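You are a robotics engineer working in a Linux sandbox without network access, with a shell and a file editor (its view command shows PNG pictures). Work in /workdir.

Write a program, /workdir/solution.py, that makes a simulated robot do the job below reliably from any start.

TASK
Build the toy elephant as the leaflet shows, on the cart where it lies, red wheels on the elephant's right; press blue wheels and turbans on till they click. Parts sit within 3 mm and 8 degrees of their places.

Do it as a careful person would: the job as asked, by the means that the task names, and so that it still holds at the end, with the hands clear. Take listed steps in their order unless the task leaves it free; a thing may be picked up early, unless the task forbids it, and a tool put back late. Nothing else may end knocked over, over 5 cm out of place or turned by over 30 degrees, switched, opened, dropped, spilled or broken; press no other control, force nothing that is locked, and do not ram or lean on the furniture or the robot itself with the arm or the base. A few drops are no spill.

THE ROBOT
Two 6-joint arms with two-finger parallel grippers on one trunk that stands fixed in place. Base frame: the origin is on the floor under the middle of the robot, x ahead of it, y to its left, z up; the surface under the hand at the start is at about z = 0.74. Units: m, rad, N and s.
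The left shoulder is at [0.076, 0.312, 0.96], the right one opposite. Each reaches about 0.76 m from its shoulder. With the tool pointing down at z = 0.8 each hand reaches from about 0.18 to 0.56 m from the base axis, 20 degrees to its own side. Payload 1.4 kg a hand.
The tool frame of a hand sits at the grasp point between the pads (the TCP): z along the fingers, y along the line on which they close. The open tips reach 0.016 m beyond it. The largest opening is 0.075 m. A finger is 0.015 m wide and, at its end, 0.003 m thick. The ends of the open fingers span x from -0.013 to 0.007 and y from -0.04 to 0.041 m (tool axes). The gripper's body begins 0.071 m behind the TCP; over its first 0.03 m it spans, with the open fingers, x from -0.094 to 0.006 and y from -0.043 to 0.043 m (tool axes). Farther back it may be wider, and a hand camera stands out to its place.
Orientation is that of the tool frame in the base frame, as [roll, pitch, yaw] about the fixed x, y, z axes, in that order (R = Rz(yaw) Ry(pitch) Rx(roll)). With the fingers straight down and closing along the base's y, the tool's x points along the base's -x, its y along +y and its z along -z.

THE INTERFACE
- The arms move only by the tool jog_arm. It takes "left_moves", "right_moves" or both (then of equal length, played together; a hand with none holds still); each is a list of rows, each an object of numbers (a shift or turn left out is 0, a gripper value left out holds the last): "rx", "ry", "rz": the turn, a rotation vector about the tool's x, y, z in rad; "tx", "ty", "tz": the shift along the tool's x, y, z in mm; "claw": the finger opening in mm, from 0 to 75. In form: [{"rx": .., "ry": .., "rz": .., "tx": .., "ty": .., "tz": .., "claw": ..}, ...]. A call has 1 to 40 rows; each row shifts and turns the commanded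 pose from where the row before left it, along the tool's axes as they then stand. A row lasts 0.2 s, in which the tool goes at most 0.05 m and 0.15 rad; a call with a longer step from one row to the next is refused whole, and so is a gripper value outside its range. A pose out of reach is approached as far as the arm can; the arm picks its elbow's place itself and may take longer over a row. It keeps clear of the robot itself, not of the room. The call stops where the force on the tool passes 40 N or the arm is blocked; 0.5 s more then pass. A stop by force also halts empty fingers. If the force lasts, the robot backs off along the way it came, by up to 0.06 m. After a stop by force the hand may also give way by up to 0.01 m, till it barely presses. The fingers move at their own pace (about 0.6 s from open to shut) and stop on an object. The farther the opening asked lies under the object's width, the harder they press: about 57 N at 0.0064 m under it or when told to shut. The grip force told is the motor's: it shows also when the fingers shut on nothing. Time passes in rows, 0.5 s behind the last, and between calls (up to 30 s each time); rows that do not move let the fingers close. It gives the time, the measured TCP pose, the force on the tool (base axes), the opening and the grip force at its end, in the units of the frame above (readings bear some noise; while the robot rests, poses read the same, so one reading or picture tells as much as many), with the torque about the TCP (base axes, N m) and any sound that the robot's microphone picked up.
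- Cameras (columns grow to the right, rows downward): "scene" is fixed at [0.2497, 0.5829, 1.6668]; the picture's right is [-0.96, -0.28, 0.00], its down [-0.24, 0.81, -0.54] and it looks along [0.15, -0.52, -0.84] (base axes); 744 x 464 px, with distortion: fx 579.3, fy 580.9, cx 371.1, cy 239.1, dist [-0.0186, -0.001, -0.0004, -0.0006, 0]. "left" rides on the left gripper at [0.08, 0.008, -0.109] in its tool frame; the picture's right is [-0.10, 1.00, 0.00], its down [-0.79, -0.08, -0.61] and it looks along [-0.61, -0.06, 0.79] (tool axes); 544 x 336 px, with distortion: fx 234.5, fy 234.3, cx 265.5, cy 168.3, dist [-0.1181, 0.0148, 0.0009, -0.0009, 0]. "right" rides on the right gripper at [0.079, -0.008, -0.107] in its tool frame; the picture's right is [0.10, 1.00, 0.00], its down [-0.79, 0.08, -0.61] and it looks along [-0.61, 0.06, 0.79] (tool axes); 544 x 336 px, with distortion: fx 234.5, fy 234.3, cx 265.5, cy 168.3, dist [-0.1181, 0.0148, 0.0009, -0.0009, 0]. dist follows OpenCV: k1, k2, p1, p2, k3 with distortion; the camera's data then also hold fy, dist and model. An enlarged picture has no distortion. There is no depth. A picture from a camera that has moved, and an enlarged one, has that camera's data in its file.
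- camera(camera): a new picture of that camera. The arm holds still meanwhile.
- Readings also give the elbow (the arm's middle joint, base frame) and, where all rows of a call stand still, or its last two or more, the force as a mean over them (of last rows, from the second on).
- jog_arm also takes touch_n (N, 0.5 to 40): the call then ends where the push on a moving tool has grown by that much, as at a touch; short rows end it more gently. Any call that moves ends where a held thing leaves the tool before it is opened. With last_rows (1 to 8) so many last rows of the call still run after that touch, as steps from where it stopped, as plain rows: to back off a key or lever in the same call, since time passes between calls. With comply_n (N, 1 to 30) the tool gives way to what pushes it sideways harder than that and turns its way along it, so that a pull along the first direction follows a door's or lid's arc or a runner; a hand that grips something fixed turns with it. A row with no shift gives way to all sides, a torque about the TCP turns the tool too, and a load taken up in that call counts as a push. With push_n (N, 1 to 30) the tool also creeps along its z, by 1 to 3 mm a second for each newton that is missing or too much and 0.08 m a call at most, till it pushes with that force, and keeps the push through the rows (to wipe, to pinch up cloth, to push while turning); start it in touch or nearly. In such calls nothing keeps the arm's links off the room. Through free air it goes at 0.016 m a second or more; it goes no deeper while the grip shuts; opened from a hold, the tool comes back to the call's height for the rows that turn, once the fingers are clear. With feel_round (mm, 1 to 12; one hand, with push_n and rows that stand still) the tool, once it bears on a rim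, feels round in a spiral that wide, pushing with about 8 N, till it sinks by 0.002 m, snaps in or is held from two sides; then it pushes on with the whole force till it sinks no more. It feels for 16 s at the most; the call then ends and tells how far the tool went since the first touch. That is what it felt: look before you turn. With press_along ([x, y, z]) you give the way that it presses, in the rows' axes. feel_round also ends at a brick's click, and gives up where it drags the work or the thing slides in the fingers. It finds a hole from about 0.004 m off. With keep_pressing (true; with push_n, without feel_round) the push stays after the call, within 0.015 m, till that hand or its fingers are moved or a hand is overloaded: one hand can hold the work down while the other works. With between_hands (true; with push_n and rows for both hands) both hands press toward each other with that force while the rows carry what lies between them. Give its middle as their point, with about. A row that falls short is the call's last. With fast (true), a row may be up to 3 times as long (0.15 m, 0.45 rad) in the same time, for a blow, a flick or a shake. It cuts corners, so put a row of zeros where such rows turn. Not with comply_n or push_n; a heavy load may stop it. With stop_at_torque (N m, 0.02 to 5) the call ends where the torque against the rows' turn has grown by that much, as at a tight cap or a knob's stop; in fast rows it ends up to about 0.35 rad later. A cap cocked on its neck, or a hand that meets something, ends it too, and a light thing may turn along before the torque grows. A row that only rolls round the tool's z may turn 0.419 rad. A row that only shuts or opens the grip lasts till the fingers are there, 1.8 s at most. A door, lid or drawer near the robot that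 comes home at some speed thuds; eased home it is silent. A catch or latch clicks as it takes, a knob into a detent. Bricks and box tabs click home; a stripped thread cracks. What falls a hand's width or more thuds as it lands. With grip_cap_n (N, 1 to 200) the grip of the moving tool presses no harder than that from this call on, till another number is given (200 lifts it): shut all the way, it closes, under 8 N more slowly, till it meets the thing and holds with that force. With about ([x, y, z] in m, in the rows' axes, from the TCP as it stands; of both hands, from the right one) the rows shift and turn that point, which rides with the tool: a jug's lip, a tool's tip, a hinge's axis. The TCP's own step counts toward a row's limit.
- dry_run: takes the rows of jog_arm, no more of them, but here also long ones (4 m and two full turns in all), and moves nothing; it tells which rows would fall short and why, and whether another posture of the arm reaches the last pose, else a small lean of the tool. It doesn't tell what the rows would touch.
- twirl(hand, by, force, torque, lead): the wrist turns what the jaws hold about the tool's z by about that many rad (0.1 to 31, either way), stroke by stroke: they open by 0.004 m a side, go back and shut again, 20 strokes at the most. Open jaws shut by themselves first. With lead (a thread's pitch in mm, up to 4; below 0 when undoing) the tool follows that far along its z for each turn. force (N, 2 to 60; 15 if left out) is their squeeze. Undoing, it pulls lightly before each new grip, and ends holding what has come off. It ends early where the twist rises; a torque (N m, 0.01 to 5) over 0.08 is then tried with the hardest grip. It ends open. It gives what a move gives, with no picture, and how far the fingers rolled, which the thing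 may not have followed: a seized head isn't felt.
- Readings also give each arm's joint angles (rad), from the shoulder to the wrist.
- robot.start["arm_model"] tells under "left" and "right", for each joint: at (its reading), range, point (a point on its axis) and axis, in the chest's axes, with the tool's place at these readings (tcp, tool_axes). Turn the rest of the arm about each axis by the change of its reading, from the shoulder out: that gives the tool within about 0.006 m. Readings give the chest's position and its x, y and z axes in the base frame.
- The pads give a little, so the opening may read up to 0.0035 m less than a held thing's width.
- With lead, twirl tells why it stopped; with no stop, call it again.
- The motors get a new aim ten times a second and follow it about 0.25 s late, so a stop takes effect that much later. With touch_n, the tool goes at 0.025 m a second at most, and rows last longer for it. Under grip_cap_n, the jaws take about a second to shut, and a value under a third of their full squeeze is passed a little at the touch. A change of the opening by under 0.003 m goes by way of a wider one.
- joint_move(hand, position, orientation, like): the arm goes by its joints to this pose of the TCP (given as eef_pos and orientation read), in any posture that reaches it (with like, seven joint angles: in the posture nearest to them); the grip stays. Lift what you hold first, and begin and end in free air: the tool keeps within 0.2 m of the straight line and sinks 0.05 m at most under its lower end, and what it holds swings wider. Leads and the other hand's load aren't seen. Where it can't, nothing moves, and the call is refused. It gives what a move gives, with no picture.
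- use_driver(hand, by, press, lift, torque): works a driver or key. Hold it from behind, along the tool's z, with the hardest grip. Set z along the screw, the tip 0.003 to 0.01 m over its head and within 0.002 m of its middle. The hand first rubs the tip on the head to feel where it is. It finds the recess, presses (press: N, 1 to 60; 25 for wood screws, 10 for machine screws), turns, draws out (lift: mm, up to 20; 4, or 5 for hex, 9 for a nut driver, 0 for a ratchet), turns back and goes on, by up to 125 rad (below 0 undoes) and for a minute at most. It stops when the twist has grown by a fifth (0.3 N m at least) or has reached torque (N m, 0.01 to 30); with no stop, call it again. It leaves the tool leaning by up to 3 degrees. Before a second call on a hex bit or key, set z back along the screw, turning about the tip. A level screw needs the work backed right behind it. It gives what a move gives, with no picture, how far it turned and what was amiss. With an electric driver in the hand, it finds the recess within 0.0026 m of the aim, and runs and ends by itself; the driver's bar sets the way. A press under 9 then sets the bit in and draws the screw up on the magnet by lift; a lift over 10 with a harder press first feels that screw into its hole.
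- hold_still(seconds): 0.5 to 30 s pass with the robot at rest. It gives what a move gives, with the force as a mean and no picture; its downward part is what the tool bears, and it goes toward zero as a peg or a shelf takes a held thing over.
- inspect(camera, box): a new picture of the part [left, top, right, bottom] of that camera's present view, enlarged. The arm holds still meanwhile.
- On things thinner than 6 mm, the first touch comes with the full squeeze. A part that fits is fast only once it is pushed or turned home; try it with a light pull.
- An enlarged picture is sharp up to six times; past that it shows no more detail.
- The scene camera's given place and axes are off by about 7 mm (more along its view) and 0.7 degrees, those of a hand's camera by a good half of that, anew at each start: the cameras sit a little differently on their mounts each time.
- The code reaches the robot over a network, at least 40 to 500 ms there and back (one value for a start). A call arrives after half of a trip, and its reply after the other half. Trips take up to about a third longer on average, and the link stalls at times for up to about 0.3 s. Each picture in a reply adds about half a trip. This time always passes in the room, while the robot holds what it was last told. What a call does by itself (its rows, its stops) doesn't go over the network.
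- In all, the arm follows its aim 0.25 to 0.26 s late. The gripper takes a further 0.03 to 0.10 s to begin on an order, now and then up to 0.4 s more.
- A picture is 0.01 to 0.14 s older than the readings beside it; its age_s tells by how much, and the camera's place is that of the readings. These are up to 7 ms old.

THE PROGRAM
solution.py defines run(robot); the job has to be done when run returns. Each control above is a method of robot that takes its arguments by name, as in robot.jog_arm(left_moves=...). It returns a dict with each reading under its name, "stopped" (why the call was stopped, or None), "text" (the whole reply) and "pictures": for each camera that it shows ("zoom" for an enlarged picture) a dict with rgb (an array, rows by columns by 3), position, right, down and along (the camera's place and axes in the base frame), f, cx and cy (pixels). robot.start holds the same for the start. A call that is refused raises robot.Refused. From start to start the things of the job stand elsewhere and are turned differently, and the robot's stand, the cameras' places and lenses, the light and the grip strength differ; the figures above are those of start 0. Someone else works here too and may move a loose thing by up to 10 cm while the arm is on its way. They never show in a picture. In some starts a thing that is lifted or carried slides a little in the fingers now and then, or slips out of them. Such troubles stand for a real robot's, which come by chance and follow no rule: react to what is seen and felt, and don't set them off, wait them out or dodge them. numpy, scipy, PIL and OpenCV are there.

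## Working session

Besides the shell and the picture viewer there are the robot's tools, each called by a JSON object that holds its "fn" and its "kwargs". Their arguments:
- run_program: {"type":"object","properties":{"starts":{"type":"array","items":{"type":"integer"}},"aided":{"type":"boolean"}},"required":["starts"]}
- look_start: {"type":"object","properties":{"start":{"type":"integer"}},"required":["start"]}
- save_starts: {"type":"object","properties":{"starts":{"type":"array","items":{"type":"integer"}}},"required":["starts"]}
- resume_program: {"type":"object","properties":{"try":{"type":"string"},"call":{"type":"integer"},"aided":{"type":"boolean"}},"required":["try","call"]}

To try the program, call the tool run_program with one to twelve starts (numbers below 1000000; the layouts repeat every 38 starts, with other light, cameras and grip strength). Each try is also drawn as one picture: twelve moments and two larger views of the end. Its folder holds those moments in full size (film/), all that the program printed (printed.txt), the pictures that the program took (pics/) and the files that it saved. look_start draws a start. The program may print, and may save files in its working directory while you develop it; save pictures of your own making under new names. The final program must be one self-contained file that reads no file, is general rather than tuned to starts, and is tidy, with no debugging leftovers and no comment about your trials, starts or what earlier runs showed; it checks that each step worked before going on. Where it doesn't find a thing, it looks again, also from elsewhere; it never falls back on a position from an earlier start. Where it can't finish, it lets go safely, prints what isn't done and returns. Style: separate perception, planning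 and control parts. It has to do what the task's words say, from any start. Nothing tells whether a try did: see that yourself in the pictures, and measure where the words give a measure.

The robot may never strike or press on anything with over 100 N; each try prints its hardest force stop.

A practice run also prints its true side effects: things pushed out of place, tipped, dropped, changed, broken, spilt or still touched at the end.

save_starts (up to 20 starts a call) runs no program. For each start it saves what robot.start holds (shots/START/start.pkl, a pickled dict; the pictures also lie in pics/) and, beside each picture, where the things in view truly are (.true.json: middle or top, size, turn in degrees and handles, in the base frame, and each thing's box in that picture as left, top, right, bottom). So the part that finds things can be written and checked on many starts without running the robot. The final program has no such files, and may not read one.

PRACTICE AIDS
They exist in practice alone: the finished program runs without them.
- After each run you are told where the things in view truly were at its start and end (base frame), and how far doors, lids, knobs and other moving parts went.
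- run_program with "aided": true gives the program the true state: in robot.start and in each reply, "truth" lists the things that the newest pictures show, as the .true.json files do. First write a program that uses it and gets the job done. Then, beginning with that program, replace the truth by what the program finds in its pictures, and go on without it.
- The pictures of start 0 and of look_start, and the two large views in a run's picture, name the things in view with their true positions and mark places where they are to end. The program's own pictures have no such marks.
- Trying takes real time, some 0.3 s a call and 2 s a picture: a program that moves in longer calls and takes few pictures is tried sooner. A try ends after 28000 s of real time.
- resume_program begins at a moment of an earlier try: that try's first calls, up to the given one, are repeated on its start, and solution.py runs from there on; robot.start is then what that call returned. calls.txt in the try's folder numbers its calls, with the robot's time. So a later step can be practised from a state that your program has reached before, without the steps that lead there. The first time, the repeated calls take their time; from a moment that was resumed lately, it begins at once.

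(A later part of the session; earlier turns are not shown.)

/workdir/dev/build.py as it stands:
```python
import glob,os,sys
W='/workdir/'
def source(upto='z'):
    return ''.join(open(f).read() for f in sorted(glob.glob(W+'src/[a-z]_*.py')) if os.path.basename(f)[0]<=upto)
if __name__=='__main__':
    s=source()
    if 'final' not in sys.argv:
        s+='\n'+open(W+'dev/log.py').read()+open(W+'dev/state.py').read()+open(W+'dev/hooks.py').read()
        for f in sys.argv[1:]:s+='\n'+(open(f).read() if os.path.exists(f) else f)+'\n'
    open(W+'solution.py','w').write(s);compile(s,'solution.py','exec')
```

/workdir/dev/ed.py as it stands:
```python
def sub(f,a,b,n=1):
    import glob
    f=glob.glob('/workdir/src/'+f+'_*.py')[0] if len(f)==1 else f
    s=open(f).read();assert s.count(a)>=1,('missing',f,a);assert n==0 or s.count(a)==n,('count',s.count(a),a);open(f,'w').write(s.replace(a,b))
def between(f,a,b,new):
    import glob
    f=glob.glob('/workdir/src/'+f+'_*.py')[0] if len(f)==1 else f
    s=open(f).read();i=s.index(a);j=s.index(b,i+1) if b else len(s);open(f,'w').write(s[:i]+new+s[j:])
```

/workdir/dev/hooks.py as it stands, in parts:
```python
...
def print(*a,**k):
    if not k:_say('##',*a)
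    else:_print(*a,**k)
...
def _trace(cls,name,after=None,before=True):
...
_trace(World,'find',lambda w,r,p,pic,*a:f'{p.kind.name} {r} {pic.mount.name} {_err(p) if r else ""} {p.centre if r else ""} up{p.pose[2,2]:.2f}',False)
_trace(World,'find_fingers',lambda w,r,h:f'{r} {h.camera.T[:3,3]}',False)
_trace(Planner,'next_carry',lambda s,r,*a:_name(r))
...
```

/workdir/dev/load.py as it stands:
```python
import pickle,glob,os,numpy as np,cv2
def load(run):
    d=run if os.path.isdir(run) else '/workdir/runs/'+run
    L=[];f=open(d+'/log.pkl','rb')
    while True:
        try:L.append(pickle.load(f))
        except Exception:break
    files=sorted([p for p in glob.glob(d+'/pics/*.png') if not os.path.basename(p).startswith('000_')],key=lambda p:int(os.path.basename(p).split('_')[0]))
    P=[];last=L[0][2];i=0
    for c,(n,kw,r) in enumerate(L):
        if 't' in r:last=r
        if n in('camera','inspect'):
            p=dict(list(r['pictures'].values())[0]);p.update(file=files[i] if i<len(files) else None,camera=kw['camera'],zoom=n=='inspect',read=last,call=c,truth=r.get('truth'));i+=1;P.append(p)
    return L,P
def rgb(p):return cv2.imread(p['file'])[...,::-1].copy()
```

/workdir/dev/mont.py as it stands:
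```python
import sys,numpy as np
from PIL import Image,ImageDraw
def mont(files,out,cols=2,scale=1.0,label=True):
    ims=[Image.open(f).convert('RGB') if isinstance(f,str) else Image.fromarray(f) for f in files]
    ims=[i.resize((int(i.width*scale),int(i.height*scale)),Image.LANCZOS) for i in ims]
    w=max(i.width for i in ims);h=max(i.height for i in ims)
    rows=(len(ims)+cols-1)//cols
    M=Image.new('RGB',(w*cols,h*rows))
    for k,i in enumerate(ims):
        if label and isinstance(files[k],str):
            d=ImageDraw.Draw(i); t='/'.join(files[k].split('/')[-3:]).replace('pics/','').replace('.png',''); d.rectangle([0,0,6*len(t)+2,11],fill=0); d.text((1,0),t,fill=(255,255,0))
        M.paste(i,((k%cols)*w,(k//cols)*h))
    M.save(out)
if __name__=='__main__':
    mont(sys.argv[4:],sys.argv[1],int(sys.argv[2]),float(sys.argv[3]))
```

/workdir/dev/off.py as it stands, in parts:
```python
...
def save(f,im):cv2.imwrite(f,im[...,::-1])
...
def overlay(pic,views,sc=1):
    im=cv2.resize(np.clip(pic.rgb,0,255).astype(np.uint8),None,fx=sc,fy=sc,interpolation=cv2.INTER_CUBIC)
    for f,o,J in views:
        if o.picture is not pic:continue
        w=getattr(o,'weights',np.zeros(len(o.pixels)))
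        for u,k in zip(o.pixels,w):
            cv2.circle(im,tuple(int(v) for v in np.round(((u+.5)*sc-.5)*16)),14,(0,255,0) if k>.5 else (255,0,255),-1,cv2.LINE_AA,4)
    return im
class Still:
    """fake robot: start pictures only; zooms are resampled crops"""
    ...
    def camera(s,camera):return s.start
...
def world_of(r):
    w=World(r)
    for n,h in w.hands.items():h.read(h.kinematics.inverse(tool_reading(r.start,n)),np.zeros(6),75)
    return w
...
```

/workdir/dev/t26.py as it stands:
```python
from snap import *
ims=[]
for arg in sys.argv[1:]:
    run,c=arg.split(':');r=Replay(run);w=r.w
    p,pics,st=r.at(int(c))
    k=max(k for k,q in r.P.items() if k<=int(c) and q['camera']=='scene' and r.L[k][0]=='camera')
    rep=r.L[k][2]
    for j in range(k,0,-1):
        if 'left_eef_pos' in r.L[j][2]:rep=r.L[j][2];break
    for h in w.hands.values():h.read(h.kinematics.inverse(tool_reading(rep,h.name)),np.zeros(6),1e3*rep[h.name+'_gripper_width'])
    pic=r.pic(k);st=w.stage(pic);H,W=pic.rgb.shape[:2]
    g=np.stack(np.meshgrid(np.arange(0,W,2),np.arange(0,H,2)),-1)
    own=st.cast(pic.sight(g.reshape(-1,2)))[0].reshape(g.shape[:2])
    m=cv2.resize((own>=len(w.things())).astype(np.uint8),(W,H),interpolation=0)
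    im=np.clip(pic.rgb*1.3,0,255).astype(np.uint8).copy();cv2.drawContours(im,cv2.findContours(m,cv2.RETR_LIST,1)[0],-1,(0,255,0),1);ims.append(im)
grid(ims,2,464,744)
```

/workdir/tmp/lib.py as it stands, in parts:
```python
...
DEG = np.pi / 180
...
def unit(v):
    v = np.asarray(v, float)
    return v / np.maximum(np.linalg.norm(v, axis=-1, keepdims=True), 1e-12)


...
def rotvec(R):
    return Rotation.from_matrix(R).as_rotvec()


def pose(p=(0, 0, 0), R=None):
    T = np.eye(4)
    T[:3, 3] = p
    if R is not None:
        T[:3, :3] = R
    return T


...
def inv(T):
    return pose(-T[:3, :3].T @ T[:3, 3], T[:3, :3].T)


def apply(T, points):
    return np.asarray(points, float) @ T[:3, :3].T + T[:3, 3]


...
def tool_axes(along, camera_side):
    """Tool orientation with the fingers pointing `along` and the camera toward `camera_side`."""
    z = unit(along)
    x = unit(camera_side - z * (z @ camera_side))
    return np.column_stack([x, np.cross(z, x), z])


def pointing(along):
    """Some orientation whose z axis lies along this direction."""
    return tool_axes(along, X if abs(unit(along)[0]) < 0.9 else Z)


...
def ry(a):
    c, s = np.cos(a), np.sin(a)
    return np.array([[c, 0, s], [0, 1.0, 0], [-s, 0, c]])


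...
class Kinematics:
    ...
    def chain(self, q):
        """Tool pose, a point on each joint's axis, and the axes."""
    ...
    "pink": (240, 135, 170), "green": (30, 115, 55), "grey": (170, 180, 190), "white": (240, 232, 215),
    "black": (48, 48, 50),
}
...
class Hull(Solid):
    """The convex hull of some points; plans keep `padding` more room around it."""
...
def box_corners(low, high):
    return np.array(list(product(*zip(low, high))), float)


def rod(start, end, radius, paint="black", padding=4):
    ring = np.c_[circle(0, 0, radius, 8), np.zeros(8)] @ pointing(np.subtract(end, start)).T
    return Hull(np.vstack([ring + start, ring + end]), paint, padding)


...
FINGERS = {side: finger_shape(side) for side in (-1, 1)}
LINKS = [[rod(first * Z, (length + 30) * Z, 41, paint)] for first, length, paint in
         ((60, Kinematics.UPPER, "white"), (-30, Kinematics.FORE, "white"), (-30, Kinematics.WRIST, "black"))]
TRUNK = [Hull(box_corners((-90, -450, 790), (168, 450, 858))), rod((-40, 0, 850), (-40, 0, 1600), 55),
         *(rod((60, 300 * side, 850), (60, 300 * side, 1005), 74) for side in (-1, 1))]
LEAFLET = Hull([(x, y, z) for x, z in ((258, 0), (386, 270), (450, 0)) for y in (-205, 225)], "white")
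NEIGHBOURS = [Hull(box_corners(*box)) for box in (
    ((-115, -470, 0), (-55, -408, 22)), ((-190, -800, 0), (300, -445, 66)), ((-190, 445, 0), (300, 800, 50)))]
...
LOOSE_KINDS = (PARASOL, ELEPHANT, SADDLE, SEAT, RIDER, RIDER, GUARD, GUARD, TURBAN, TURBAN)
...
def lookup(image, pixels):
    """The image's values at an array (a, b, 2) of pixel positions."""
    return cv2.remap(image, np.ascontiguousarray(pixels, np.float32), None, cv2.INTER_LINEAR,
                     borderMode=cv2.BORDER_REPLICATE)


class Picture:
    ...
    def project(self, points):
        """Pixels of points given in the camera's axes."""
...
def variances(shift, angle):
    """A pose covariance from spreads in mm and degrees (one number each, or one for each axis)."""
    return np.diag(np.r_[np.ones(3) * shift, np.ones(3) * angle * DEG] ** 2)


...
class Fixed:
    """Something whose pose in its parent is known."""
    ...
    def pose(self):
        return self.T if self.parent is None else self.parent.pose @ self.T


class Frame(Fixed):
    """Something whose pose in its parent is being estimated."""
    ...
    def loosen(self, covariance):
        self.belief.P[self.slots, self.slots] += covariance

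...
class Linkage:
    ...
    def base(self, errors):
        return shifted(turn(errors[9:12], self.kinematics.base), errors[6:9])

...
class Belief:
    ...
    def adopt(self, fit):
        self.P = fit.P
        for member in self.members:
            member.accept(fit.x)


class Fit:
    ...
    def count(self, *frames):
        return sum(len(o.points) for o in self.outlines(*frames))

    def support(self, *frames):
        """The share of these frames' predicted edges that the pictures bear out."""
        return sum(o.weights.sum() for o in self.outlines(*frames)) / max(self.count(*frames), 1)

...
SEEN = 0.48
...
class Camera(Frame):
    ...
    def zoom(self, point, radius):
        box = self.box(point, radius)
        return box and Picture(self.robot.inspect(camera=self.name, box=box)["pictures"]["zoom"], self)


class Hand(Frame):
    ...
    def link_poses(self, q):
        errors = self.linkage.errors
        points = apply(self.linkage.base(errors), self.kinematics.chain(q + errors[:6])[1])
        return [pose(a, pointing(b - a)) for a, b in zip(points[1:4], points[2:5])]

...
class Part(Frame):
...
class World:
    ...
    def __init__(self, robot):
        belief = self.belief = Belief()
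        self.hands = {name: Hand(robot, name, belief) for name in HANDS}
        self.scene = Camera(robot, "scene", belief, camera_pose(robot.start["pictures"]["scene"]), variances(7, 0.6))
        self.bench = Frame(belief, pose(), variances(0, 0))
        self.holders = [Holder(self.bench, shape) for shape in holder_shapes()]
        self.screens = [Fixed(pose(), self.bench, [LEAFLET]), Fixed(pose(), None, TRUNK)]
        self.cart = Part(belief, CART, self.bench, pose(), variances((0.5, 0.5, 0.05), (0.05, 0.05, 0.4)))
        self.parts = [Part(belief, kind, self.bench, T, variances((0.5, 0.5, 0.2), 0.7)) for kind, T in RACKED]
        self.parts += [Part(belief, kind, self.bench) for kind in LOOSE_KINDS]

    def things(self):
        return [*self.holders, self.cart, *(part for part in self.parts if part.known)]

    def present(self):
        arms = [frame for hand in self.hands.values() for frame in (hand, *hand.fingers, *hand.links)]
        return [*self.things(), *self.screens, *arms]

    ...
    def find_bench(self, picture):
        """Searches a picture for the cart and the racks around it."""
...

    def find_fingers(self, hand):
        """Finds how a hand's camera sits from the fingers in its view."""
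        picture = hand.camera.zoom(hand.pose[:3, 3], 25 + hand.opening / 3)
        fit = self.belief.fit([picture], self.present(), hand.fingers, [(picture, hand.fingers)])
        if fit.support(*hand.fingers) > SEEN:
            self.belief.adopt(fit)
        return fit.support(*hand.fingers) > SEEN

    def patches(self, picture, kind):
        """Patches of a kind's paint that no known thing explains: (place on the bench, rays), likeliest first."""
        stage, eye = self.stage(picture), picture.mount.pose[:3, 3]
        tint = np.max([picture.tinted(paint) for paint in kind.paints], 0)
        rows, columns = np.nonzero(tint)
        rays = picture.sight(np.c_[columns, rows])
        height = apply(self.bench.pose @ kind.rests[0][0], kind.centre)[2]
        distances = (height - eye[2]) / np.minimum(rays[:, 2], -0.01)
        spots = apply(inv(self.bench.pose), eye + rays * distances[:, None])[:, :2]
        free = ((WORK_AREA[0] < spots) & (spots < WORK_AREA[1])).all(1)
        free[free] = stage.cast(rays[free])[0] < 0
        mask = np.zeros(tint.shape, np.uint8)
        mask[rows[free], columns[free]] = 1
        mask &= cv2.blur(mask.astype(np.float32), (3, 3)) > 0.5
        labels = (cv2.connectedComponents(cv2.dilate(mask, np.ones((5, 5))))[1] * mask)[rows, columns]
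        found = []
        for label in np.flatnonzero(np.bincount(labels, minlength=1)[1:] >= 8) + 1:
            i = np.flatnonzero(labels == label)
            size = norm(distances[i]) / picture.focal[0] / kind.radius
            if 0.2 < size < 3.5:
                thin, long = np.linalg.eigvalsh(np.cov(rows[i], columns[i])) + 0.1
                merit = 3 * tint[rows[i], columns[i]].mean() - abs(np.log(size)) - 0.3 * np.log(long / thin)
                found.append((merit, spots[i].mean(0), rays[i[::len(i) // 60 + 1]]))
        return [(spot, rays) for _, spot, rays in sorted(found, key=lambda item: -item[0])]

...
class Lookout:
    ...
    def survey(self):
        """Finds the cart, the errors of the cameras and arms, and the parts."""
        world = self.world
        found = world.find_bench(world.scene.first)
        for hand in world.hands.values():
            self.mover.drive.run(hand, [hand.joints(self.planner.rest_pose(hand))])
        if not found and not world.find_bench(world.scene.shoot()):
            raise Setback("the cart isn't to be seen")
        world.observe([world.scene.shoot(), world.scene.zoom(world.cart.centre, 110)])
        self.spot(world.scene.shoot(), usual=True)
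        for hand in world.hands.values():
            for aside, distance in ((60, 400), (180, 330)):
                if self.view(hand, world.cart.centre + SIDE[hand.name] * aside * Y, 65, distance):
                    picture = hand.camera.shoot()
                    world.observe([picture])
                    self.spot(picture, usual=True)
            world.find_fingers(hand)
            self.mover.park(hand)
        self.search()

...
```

View /workdir/tmp/v.png

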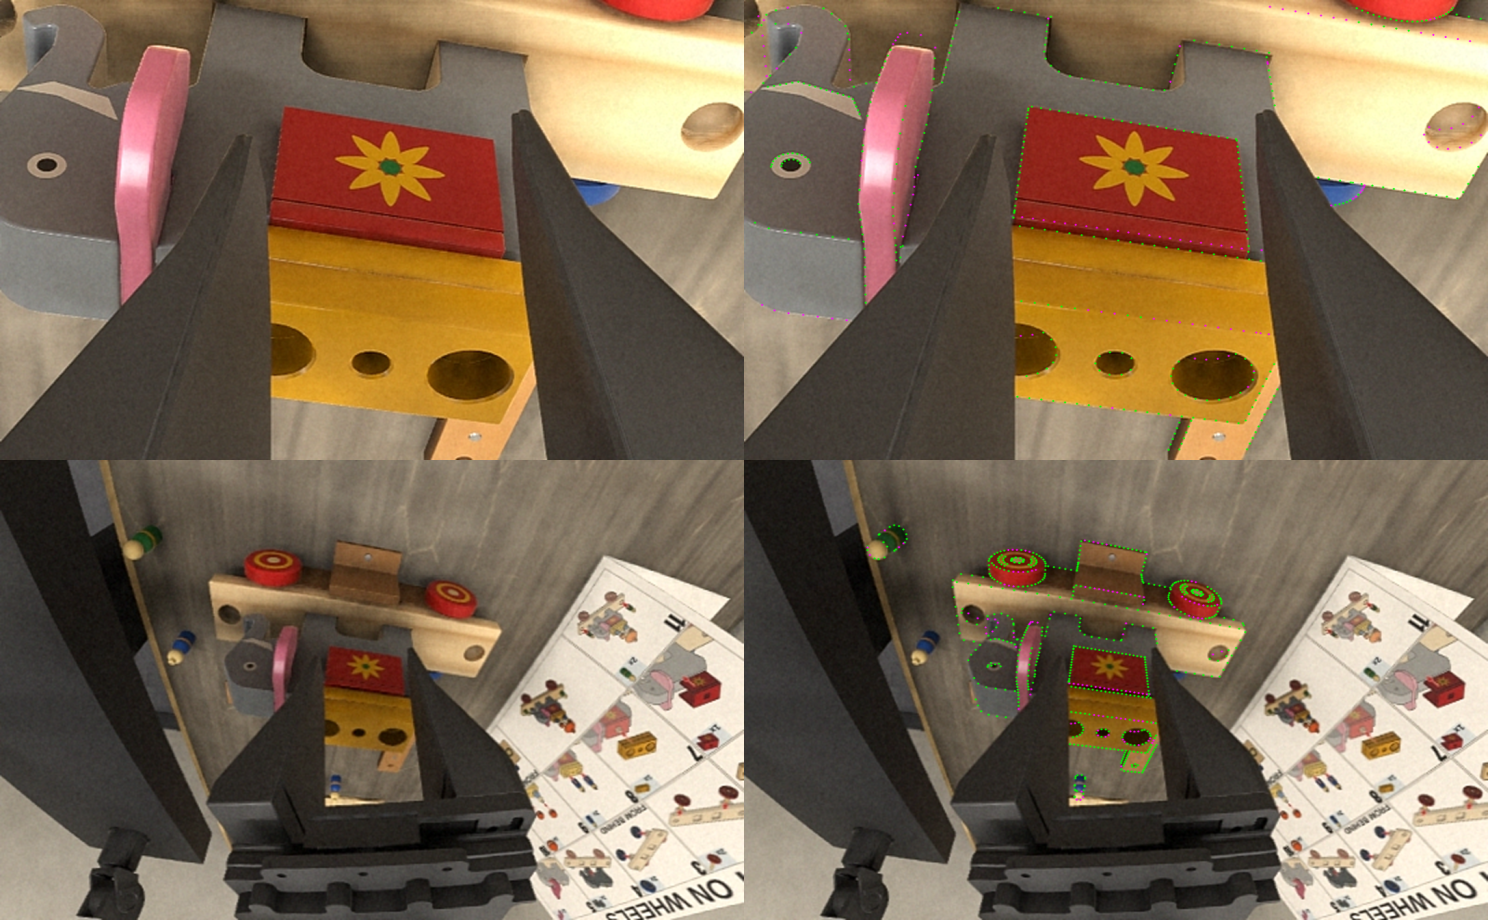

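```bash
cd /workdir/dev && sed -i 's/p,pics,st=r.at(int(c))/p,pics,st=r.at(min(r.calls,key=lambda k:abs(k-int(c))))/' t26.py && python t26.py 022_start8:554 022_start0:165 022_start0:607 022_start4:648
```

```text
(no output)
```

View /workdir/tmp/v.png

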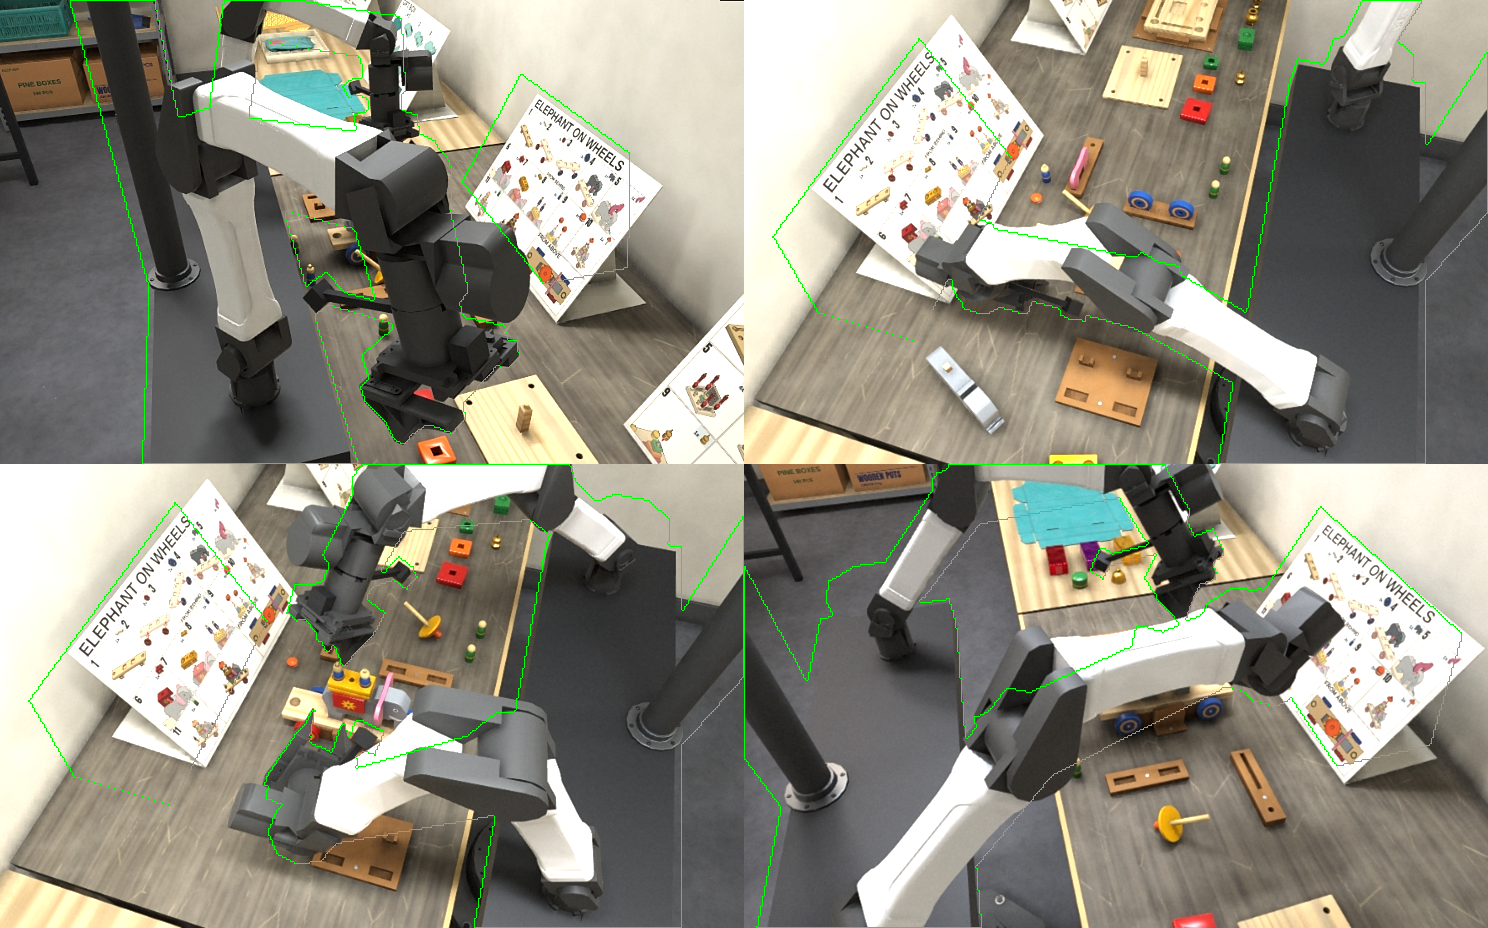

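```bash
cd /workdir && grep -h -o '"name": "[^"]*"' shots/*/pics/*.true.json | sort | uniq -c | sort -rn | head -40; cat > tmp/e.py <<'EOF'
from ed import *
between('c','LINKS = [','TRUNK = ','''LINKS = [[rod(60 * Z, 294 * Z, 41, "white")],
         [rod(-35 * Z, 282 * Z, 41, "white"), rod((0, 42, 10), (0, 10, 200), 41, "white")],
         [rod(-30 * Z, 104 * Z, 41), rod((0, 0, 70), (0, 108, 70), 40)]]
''')
sub('f','''        points = apply(self.linkage.base(errors), self.kinematics.chain(q + errors[:6])[1])
        return [pose(a, pointing(b - a)) for a, b in zip(points[1:4], points[2:5])]''','''        base, (_, points, axes) = self.linkage.base(errors), self.kinematics.chain(q + errors[:6])
        return [base @ pose(a, tool_axes(b - a, axes[1])) for a, b in zip(points[1:4], points[2:5])]''')
sub('c','for y in (-205, 225)]','for y in (-268, 172)]')
EOF
PYTHONPATH=dev python tmp/e.py; cd dev;  python t26.py 022_start8:554 022_start0:165 022_start0:607 022_start4:648 022_start10:300 022_start17:400
```

```text
    120 "name": "red wheel with axle"
    120 "name": "orange turban"
    120 "name": "green guard"
    120 "name": "blue wheel"
    120 "name": "blue rider"
     60 "name": "yellow seat"
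     60 "name": "wooden elephant"
     60 "name": "toy parasol"
     60 "name": "red saddle"
     60 "name": "elephant ears"
     36 "name": "pine toy cart"
     18 "name": "gilt spire"
      6 "name": "jar"
```

View /workdir/tmp/v.png

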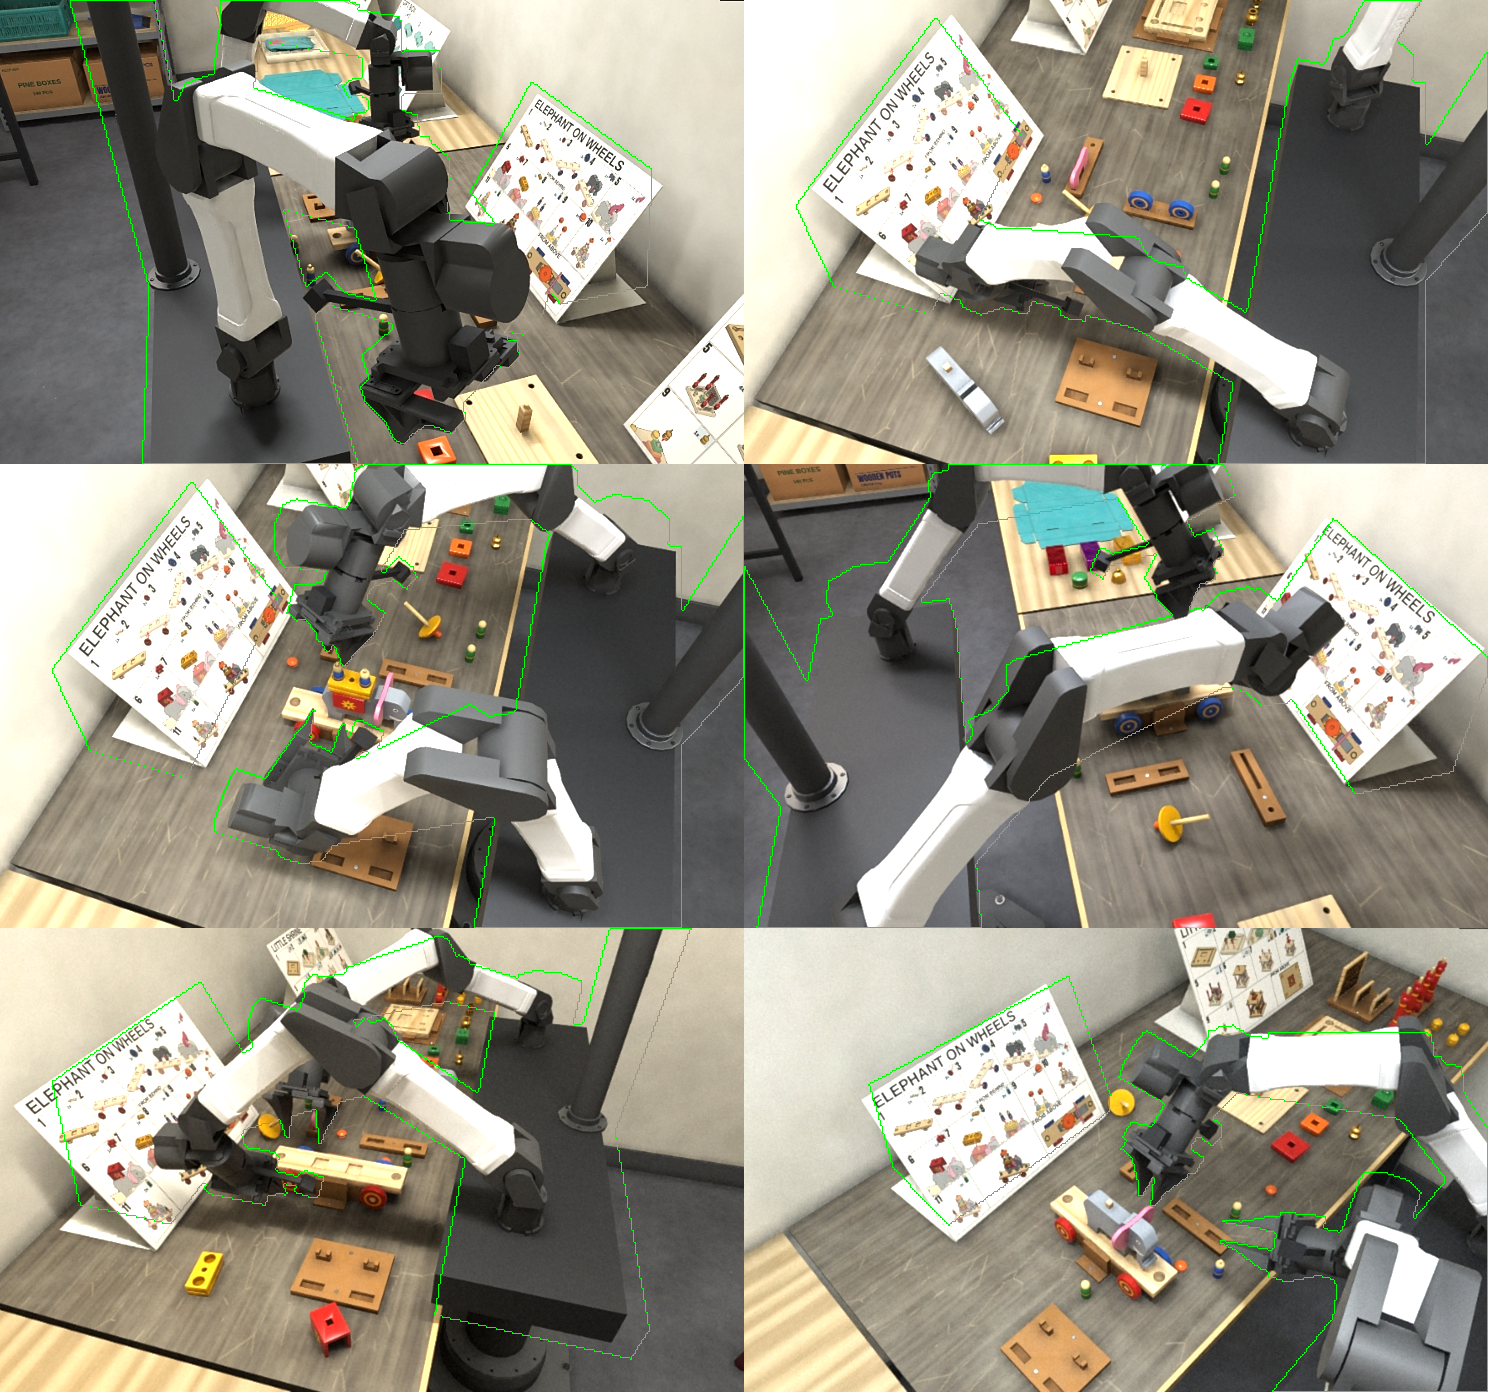

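```bash
cd /workdir/dev && cat off.py t23.py t13.py; cat leaf.py
```

```text
import os;os.environ['OPENBLAS_NUM_THREADS']='1'
import sys,json,pickle,time,glob;sys.path[:0]=['/workdir/dev']
from load import *
import build
open('/workdir/tmp/lib.py','w').write(build.source())
exec(compile(build.source(),'/workdir/tmp/lib.py','exec'),globals())
from mont import mont
np.set_printoptions(precision=2,suppress=True,linewidth=200)
KINDS={k.name:k for k in (CART,AXLE,WHEEL,ELEPHANT,EARS,SADDLE,SEAT,RIDER,GUARD,TURBAN,PARASOL)}
def save(f,im):cv2.imwrite(f,im[...,::-1])
def truths(n):
    T={}
    for f in glob.glob(f'/workdir/shots/{n}/pics/*.true.json'):
        for t in json.load(open(f))['things']:
            if 'centre' in t:T[t['name'],tuple(t['centre'])]=t
    return list(T.values())
def overlay(pic,views,sc=1):
    im=cv2.resize(np.clip(pic.rgb,0,255).astype(np.uint8),None,fx=sc,fy=sc,interpolation=cv2.INTER_CUBIC)
    for f,o,J in views:
        if o.picture is not pic:continue
        w=getattr(o,'weights',np.zeros(len(o.pixels)))
        for u,k in zip(o.pixels,w):
            cv2.circle(im,tuple(int(v) for v in np.round(((u+.5)*sc-.5)*16)),14,(0,255,0) if k>.5 else (255,0,255),-1,cv2.LINE_AA,4)
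    return im
class Still:
    """fake robot: start pictures only; zooms are resampled crops"""
    def __init__(s,n):s.start=pickle.load(open(f'/workdir/shots/{n}/start.pkl','rb'));s.n=0
    def camera(s,camera):return s.start
    def inspect(s,camera,box):
        s.n+=1;p=s.start['pictures'][camera];k=min(2.5,p['rgb'].shape[1]/(box[2]-box[0]))
        im=cv2.resize(np.asarray(p['rgb'])[box[1]:box[3],box[0]:box[2]],None,fx=k,fy=k,interpolation=cv2.INTER_CUBIC)
        return {'pictures':{'zoom':dict(p,rgb=im,f=p['f']*k,fy=p['fy']*k,cx=(p['cx']-box[0])*k,cy=(p['cy']-box[1])*k)}}
def world_of(r):
    w=World(r)
    for n,h in w.hands.items():h.read(h.kinematics.inverse(tool_reading(r.start,n)),np.zeros(6),75)
    return w
def true_world(n,rng=None):
    rng=rng or np.random.default_rng(n);w=world_of(Still(n));tr=truths(n)
    e=[t for t in tr if 'ears' in t['name']][0]['centre'];C=np.array([e[0]*1e3-100,e[1]*1e3+187,740]);w.bench.T=pose(C)
    for p in w.parts:
        if p.known:continue
        t=[t for t in tr if t['name'].endswith(p.kind.name)][0];tr.remove(t);c=np.array(t['centre'])*1e3-C
        p.T=pose((*c[:2],0),rz(rng.uniform(0,7) if p.kind is PARASOL else t['yaw']*DEG))@p.kind.rests[0][0];p.known=True
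    return w
def put_hand(h,T,o=None):h.read(h.exact_joints(T),np.zeros(6),h.opening if o is None else o)
def lean(T):return np.arccos(-T[2,2])/DEG*(1 if T[2,0]<0 else -1)
class FakePic(Picture):
    def __init__(s,f,W=480,H=360):
        super().__init__(dict(rgb=np.zeros((H,W,3)),f=f,cx=W/2,cy=H/2),None)
def render(w,bodies,at,az,el,dist=700,f=800):
    out=rz(az*DEG)@ry(-el*DEG)@X;R=tool_axes(-out,np.cross(Z,out));eye=pose(at+dist*out,R);p=FakePic(f)
    st=Stage(p,eye,[(t.shape,t.pose) for t in w.things()]+[b for body in bodies for b in body])
    u,v=np.meshgrid(np.arange(480),np.arange(360));rays=p.rays(np.c_[u.ravel(),v.ravel()].astype(float))@R.T
    c=np.vstack([st.cast(rays[i:i+20000])[1] for i in range(0,len(rays),20000)])
    return (255*(c/255)**.7).reshape(360,480,3).astype(np.uint8)
from off import *
def upto(n,k):
    w=true_world(n);pl=Planner(w)
    for h in w.hands.values():put_hand(h,pl.rest_pose(h))
    for site in SITES[:k]:
        p=[p for p in w.parts if p.kind is site.kind and p.site is None][0];p.put(site.T,ON_TABLE,w.part_at(site.base));p.site=site
    return w,pl,SITES[k]
if __name__=='__main__':
  for n,k in((4,1),(15,1),(10,3)):
    w,pl,site=upto(n,k);b=pl.backing(site.base or site)
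    spare=[p for p in w.parts if p.kind is site.kind and p.site is None]
    it=Place(site.kind,w.goal(site),Clutter(w,spare),site).intruders()
    print(n,'back',b.cost,[p.kind.name for p in b.blockers],'intr',[p.kind.name for p in it])
    t=pl.transfer(spare[0],site,(),b if site.clicks else None);print(' transfer',t and (t.cost,[p.kind.name for p in t.blockers]))
    for p in {*b.blockers,*it,*(t.blockers if t else())}:
        c=Clutter(w,[p]);print(' ',p.kind.name,p.centre,p.pose[:3,0],'spots',np.round(pl.spare_spots(p,c)).tolist())
        t=pl.clearing(p);print('  clearing',t and (t.cost,[q.kind.name for q in t.blockers]))
        here=Place(p.kind,p.pose,c).let_yield()
        for h in w.hands.values():
            o=here.options(h,np.array([g.T for g in grips(p.kind)]))[1].min(1);i=np.argsort(o)[:6];print('   ',h.name,o[i],[round(here.stance(h,grips(p.kind)[j]).cost,1) for j in i])
from off import *
def plan_all(w,n):
    pl=Planner(w);out=[];t00=time.time()
    for h in w.hands.values():put_hand(h,pl.rest_pose(h))
    for site in SITES:
        for it in range(7):
            t0=time.time();tag='';b=None
            if site.kind in(WHEEL,AXLE):
                b=pl.backing(site.base or site)
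                tag='**NOBACK**' if b is None else f'b{b.cost:.1f}'
            t=pl.next_carry(site,b)
            if t is None:
                out.append(f'**FAIL {site.name}**');p=[p for p in w.parts if p.kind is site.kind and p.site is None][0];p.put(site.T,ON_TABLE,w.part_at(site.base));p.site=site;break
            if t.part.kind is not site.kind:tag='clear-'
            p=t.part;h=t.take.hand;[put_hand(k,pl.rest_pose(k)) for k in w.hands.values()]
            a=pl.path(h,shifted(t.take.tool,t.take.lead_out),t.take.opening);put_hand(h,t.take.tool,t.take.grip.width);p.put(inv(t.take.grip.T),ON_TABLE,h);h.held=p
            put_hand(h,shifted(t.take.tool,t.take.lead_in));b=pl.path(h,shifted(t.leave.tool,t.leave.lead_in),h.opening);put_hand(h,t.leave.tool);h.held=None
            p.hand_to(w.part_at(site.base) if t.place.site else w.bench,ON_TABLE);p.site=t.place.site
            put_hand(h,shifted(t.leave.tool,t.leave.lead_out));c=pl.path(h,pl.rest_pose(h),t.leave.opening)
            if p.site:p.T=site.T
            out.append(f"{tag}{p.kind.name[:3]}:{h.name[0]}{t.cost:.1f}({lean(t.take.tool):.0f}{'s'*int(t.take.askew)},{lean(t.leave.tool):.0f}){'' if p.site else '>'}"+''.join(f'**NOPATH{k}**' for k,v in enumerate((a,b,c)) if v is None)+(f'[{time.time()-t0:.0f}s]' if time.time()-t0>5 else ''))
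            if p.site:break
        else:out.append('**LOOP**');break
    print(n,w.bench.T[:2,3],f'{time.time()-t00:.0f}s',*[o for o in out if os.environ.get('ALL') or '*' in o or '>' in o],flush=True)
if __name__=='__main__':
    for n in map(int,sys.argv[1:]):plan_all(true_world(n),n)
import json,glob,numpy as np,cv2
d='runs/004_start6/pics/'
S=json.load(open(d+'000_scene.json'))
# corners in scene px
src=np.array([[1351-1264,435-394],[1556-1264,392-394],[1574-1264,517-394],[1399-1264,561-394]])/0.85
n=np.c_[(src[:,0]-S['cx'])/S['f'],(src[:,1]-S['cy'])/S['f']].astype(np.float32)
W,H=1800,1270
Hm=cv2.getPerspectiveTransform(n,np.float32([[0,0],[W,0],[W,H],[0,H]]))
out=np.zeros((H,W,3),np.uint8)
for f in sorted(glob.glob(d+'*zoom.png')):
    j=json.load(open(f.replace('png','json')));im=cv2.imread(f)
    K=np.array([[j['f'],0,j['cx']],[0,j['f'],j['cy']],[0,0,1]])
    M=Hm@np.linalg.inv(K)
    w=cv2.warpPerspective(im,M,(W,H),flags=cv2.INTER_CUBIC);m=cv2.warpPerspective(np.ones(im.shape[:2],np.uint8),M,(W,H),flags=cv2.INTER_NEAREST)
    m=cv2.erode(m,np.ones((7,7)))
    out[m>0]=w[m>0]
cv2.imwrite('tmp/leaflet.png',out)
print(j,im.shape)
```

```bash
cd /workdir/dev && cat > t27.py <<'EOF'
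from off import *
ims=[]
for n in range(20):
    w=world_of(Still(n));pic=w.scene.first;w.find_bench(pic)
    ys=np.arange(360,-360,-2.);ss=np.arange(350,-50,-2.)
    d=unit([128,0,270]);P=np.array([258,0,0])+ss[:,None,None]*d+ys[None,:,None]*Y
    px=pic.project(apply(inv(pic.mount.pose)@w.bench.pose,P.reshape(-1,3))).reshape(len(ss),len(ys),2)
    im=np.clip(lookup(pic.rgb,px),0,255).astype(np.uint8).copy()
    for y in range(-300,301,100):cv2.line(im,((360-y)//2,0),((360-y)//2,200),(255,0,0) if y==0 else (0,200,0))
    for s in (0,299):cv2.line(im,(0,(350-s)//2),(360,(350-s)//2),(0,0,255))
    cv2.putText(im,f'{n} {w.bench.T[:2,3].round()}',(3,14),0,.5,(255,255,0),1);ims.append(im)
save('/workdir/tmp/v.png',np.vstack([np.hstack(ims[i:i+4]) for i in range(0,20,4)]))
EOF
python t27.py
```

```text
(no output)
```

View /workdir/tmp/v.png

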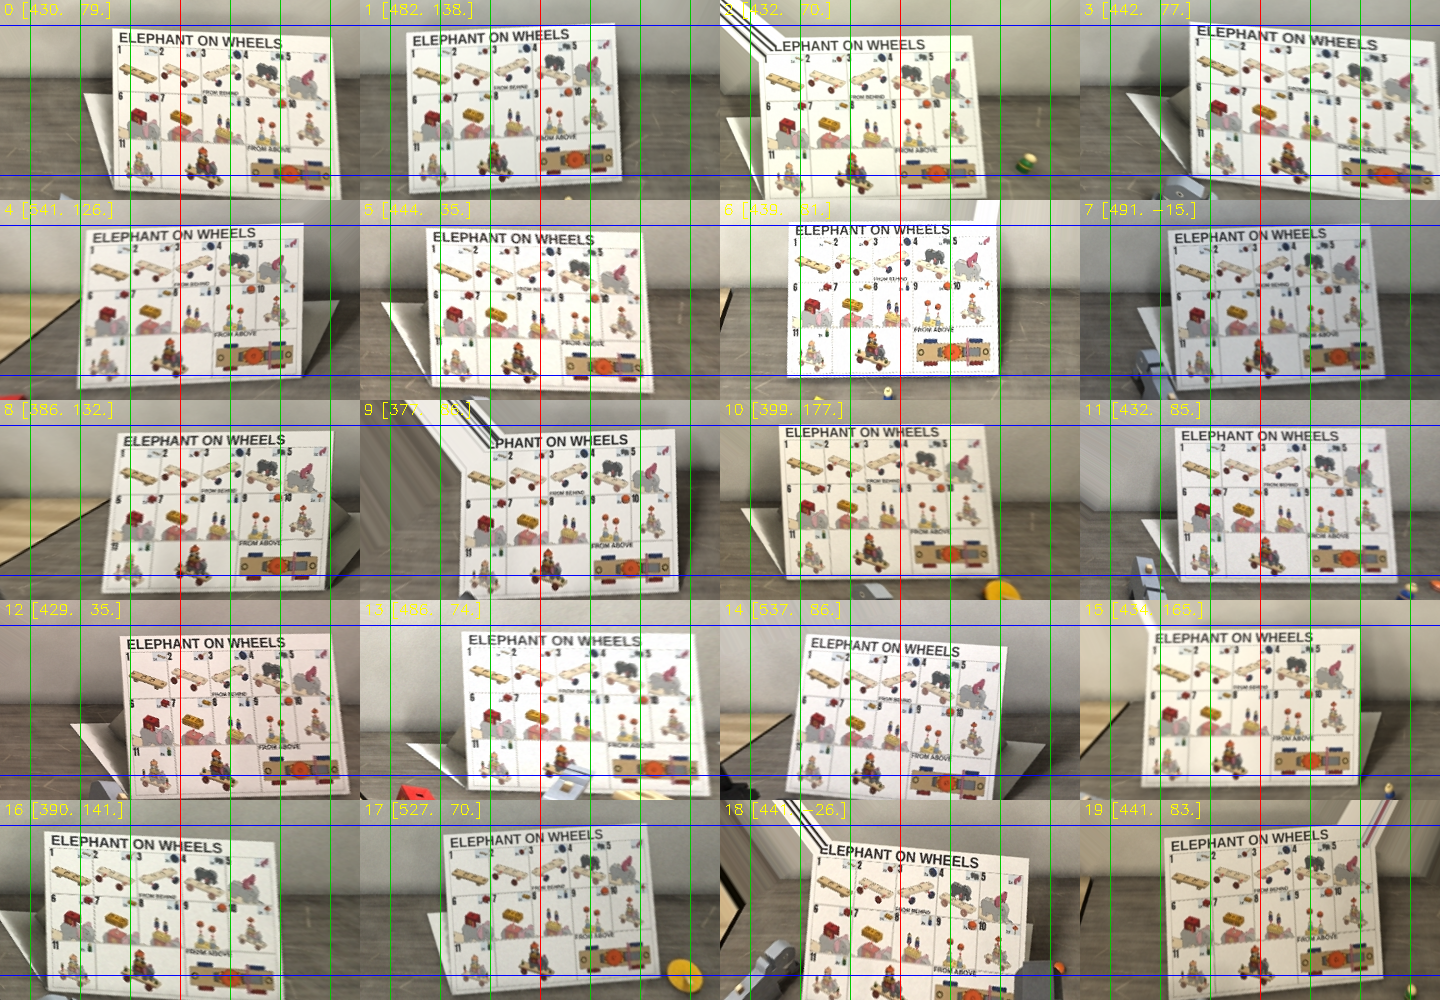

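```bash
cd /workdir && cat > tmp/e.py <<'EOF'
from ed import *
between('c','LINKS = [','TRUNK = ','''LINKS = [[rod(60 * Z, 294 * Z, 41, "white")],
         [rod(-30 * Z, 282 * Z, 41, "white"), Hull(box_corners((-54, -30, -30), (54, 68, 110)), padding=4)],
         [rod(-30 * Z, 104 * Z, 41), rod((0, 0, 68), (0, 102, 68), 38)]]
''')
between('c','LEAFLET = ','NEIGHBOURS','''LEAFLET = Hull(box_corners((0, -210, 0), (2, 210, 297)) @ ry(25 * DEG).T, "paper")
LEAFLET_STAND = Hull(np.vstack([LEAFLET.corners, box_corners((0, -210, 0), (190, 210, 1))]), padding=4)
''')
sub('b','''    "black": (48, 48, 50),''','''    "black": (48, 48, 50), "paper": (255, 250, 240),''')
sub('f','''        self.screens = [Fixed(pose(), self.bench, [LEAFLET]), Fixed(pose(), None, TRUNK)]
''','')
sub('f','''        self.parts += [Part(belief, kind, self.bench) for kind in LOOSE_KINDS]
''','''        self.parts += [Part(belief, kind, self.bench) for kind in LOOSE_KINDS]
        self.leaflet = Frame(belief, pose((235, -20, 0)), variances((30, 60, 0.5), (0.1, 0.5, 5)), self.bench, [LEAFLET])
        self.screens = [self.leaflet, Fixed(pose(), None, TRUNK)]
''')
between('f','    def find_fingers(','    def patches(','''    def align(self, frames, picture):
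        """Searches a picture for frames that move as one, and refits them alone; were they found?"""
        fit = self.belief.fit([picture], self.present(), frames, [(picture, frames)])
        if fit.support(*frames) > SEEN:
            self.belief.adopt(fit)
        return fit.support(*frames) > SEEN

''')
sub('i','''            world.find_fingers(hand)
''','''            world.align(hand.fingers, hand.camera.zoom(hand.pose[:3, 3], 25 + hand.opening / 3))
''')
sub('dev/hooks.py','''_trace(World,'find_fingers',lambda w,r,h:f'{r} {h.camera.T[:3,3]}',False)''','''_trace(World,'align',lambda w,r,fr,pic:f'{r} {pic.mount.name} {pic.mount.T[:3,3]} leaflet {w.leaflet.T[:3,3]}',False)''')
EOF
PYTHONPATH=dev python tmp/e.py; cd dev; cat > t27.py <<'EOF'
from off import *
ims=[]
for n in range(20):
    w=world_of(Still(n));pic=w.scene.first;w.find_bench(pic)
    if len(sys.argv)>1:w.leaflet.loosen(variances((0,0,3),(0,2,0)))
    f=w.belief.fit([pic],w.present(),[w.leaflet],[(pic,[w.leaflet])]);ok=w.align([w.leaflet],pic)
    print(n,ok,round(f.support(w.leaflet),2),f.count(w.leaflet),w.leaflet.T[:3,3],rotvec(w.leaflet.T[:3,:3])/DEG)
    im=overlay(pic,f.views);c=pic.project(apply(inv(pic.mount.pose)@w.leaflet.pose,LEAFLET.centre))
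    ims.append(cv2.getRectSubPix(im,(340,280),tuple(map(float,c))))
save('/workdir/tmp/v.png',np.vstack([np.hstack(ims[i:i+5]) for i in range(0,20,5)]))
EOF
python t27.py 1
```

```text
0 True 0.9 67 [220.87 -63.14   8.78] [ 0.03  5.5  -2.78]
1 True 0.69 79 [237.61  51.4   -1.7 ] [-0.03  0.54  2.87]
2 True 0.64 75 [211.01  76.39  -3.73] [-0.02  4.79  1.19]
3 True 0.88 63 [223.59 -54.61  10.41] [ 0.03  5.05 -7.6 ]
4 True 0.87 64 [235.55 -44.23  10.96] [-0.03  5.04  3.12]
5 True 0.9 79 [224.85  23.64   7.92] [ 0.1   5.55 -1.37]
6 True 0.81 76 [252.9   14.57   6.09] [0.   6.32 0.72]
7 True 0.59 63 [240.04 -23.41  -2.91] [ 0.   -5.36  2.95]
8 True 0.58 62 [ 226.33 -110.38   -4.35] [-0.   -7.98  0.93]
9 True 0.75 62 [227.28 -63.51  -3.27] [-0.02 -1.3   1.53]
10 True 0.9 64 [241.66  36.4   12.54] [0.03 4.95 0.62]
11 True 0.9 70 [230.52 -31.51  10.19] [ 0.01  4.91 -0.28]
12 True 0.91 74 [203.05 -60.17  11.86] [0.03 4.96 1.64]
13 True 0.86 75 [186.94 -13.73   7.77] [ 0.1   4.48 -2.19]
14 True 0.89 65 [180.28 -28.12   9.85] [ 0.03  4.88 -7.53]
15 True 0.87 59 [228.45   4.31   8.3 ] [-0.02  5.41  0.79]
16 True 0.87 63 [205.9   87.4    9.43] [ 0.02  5.21 -4.27]
17 True 0.88 66 [230.65 -23.03   8.06] [0.   5.57 5.05]
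18 True 0.65 57 [188.81 -36.4   -2.46] [ 0.03 -1.85 -5.79]
19 True 0.89 74 [231.04 -33.07   6.07] [-0.01  5.71  5.23]
```

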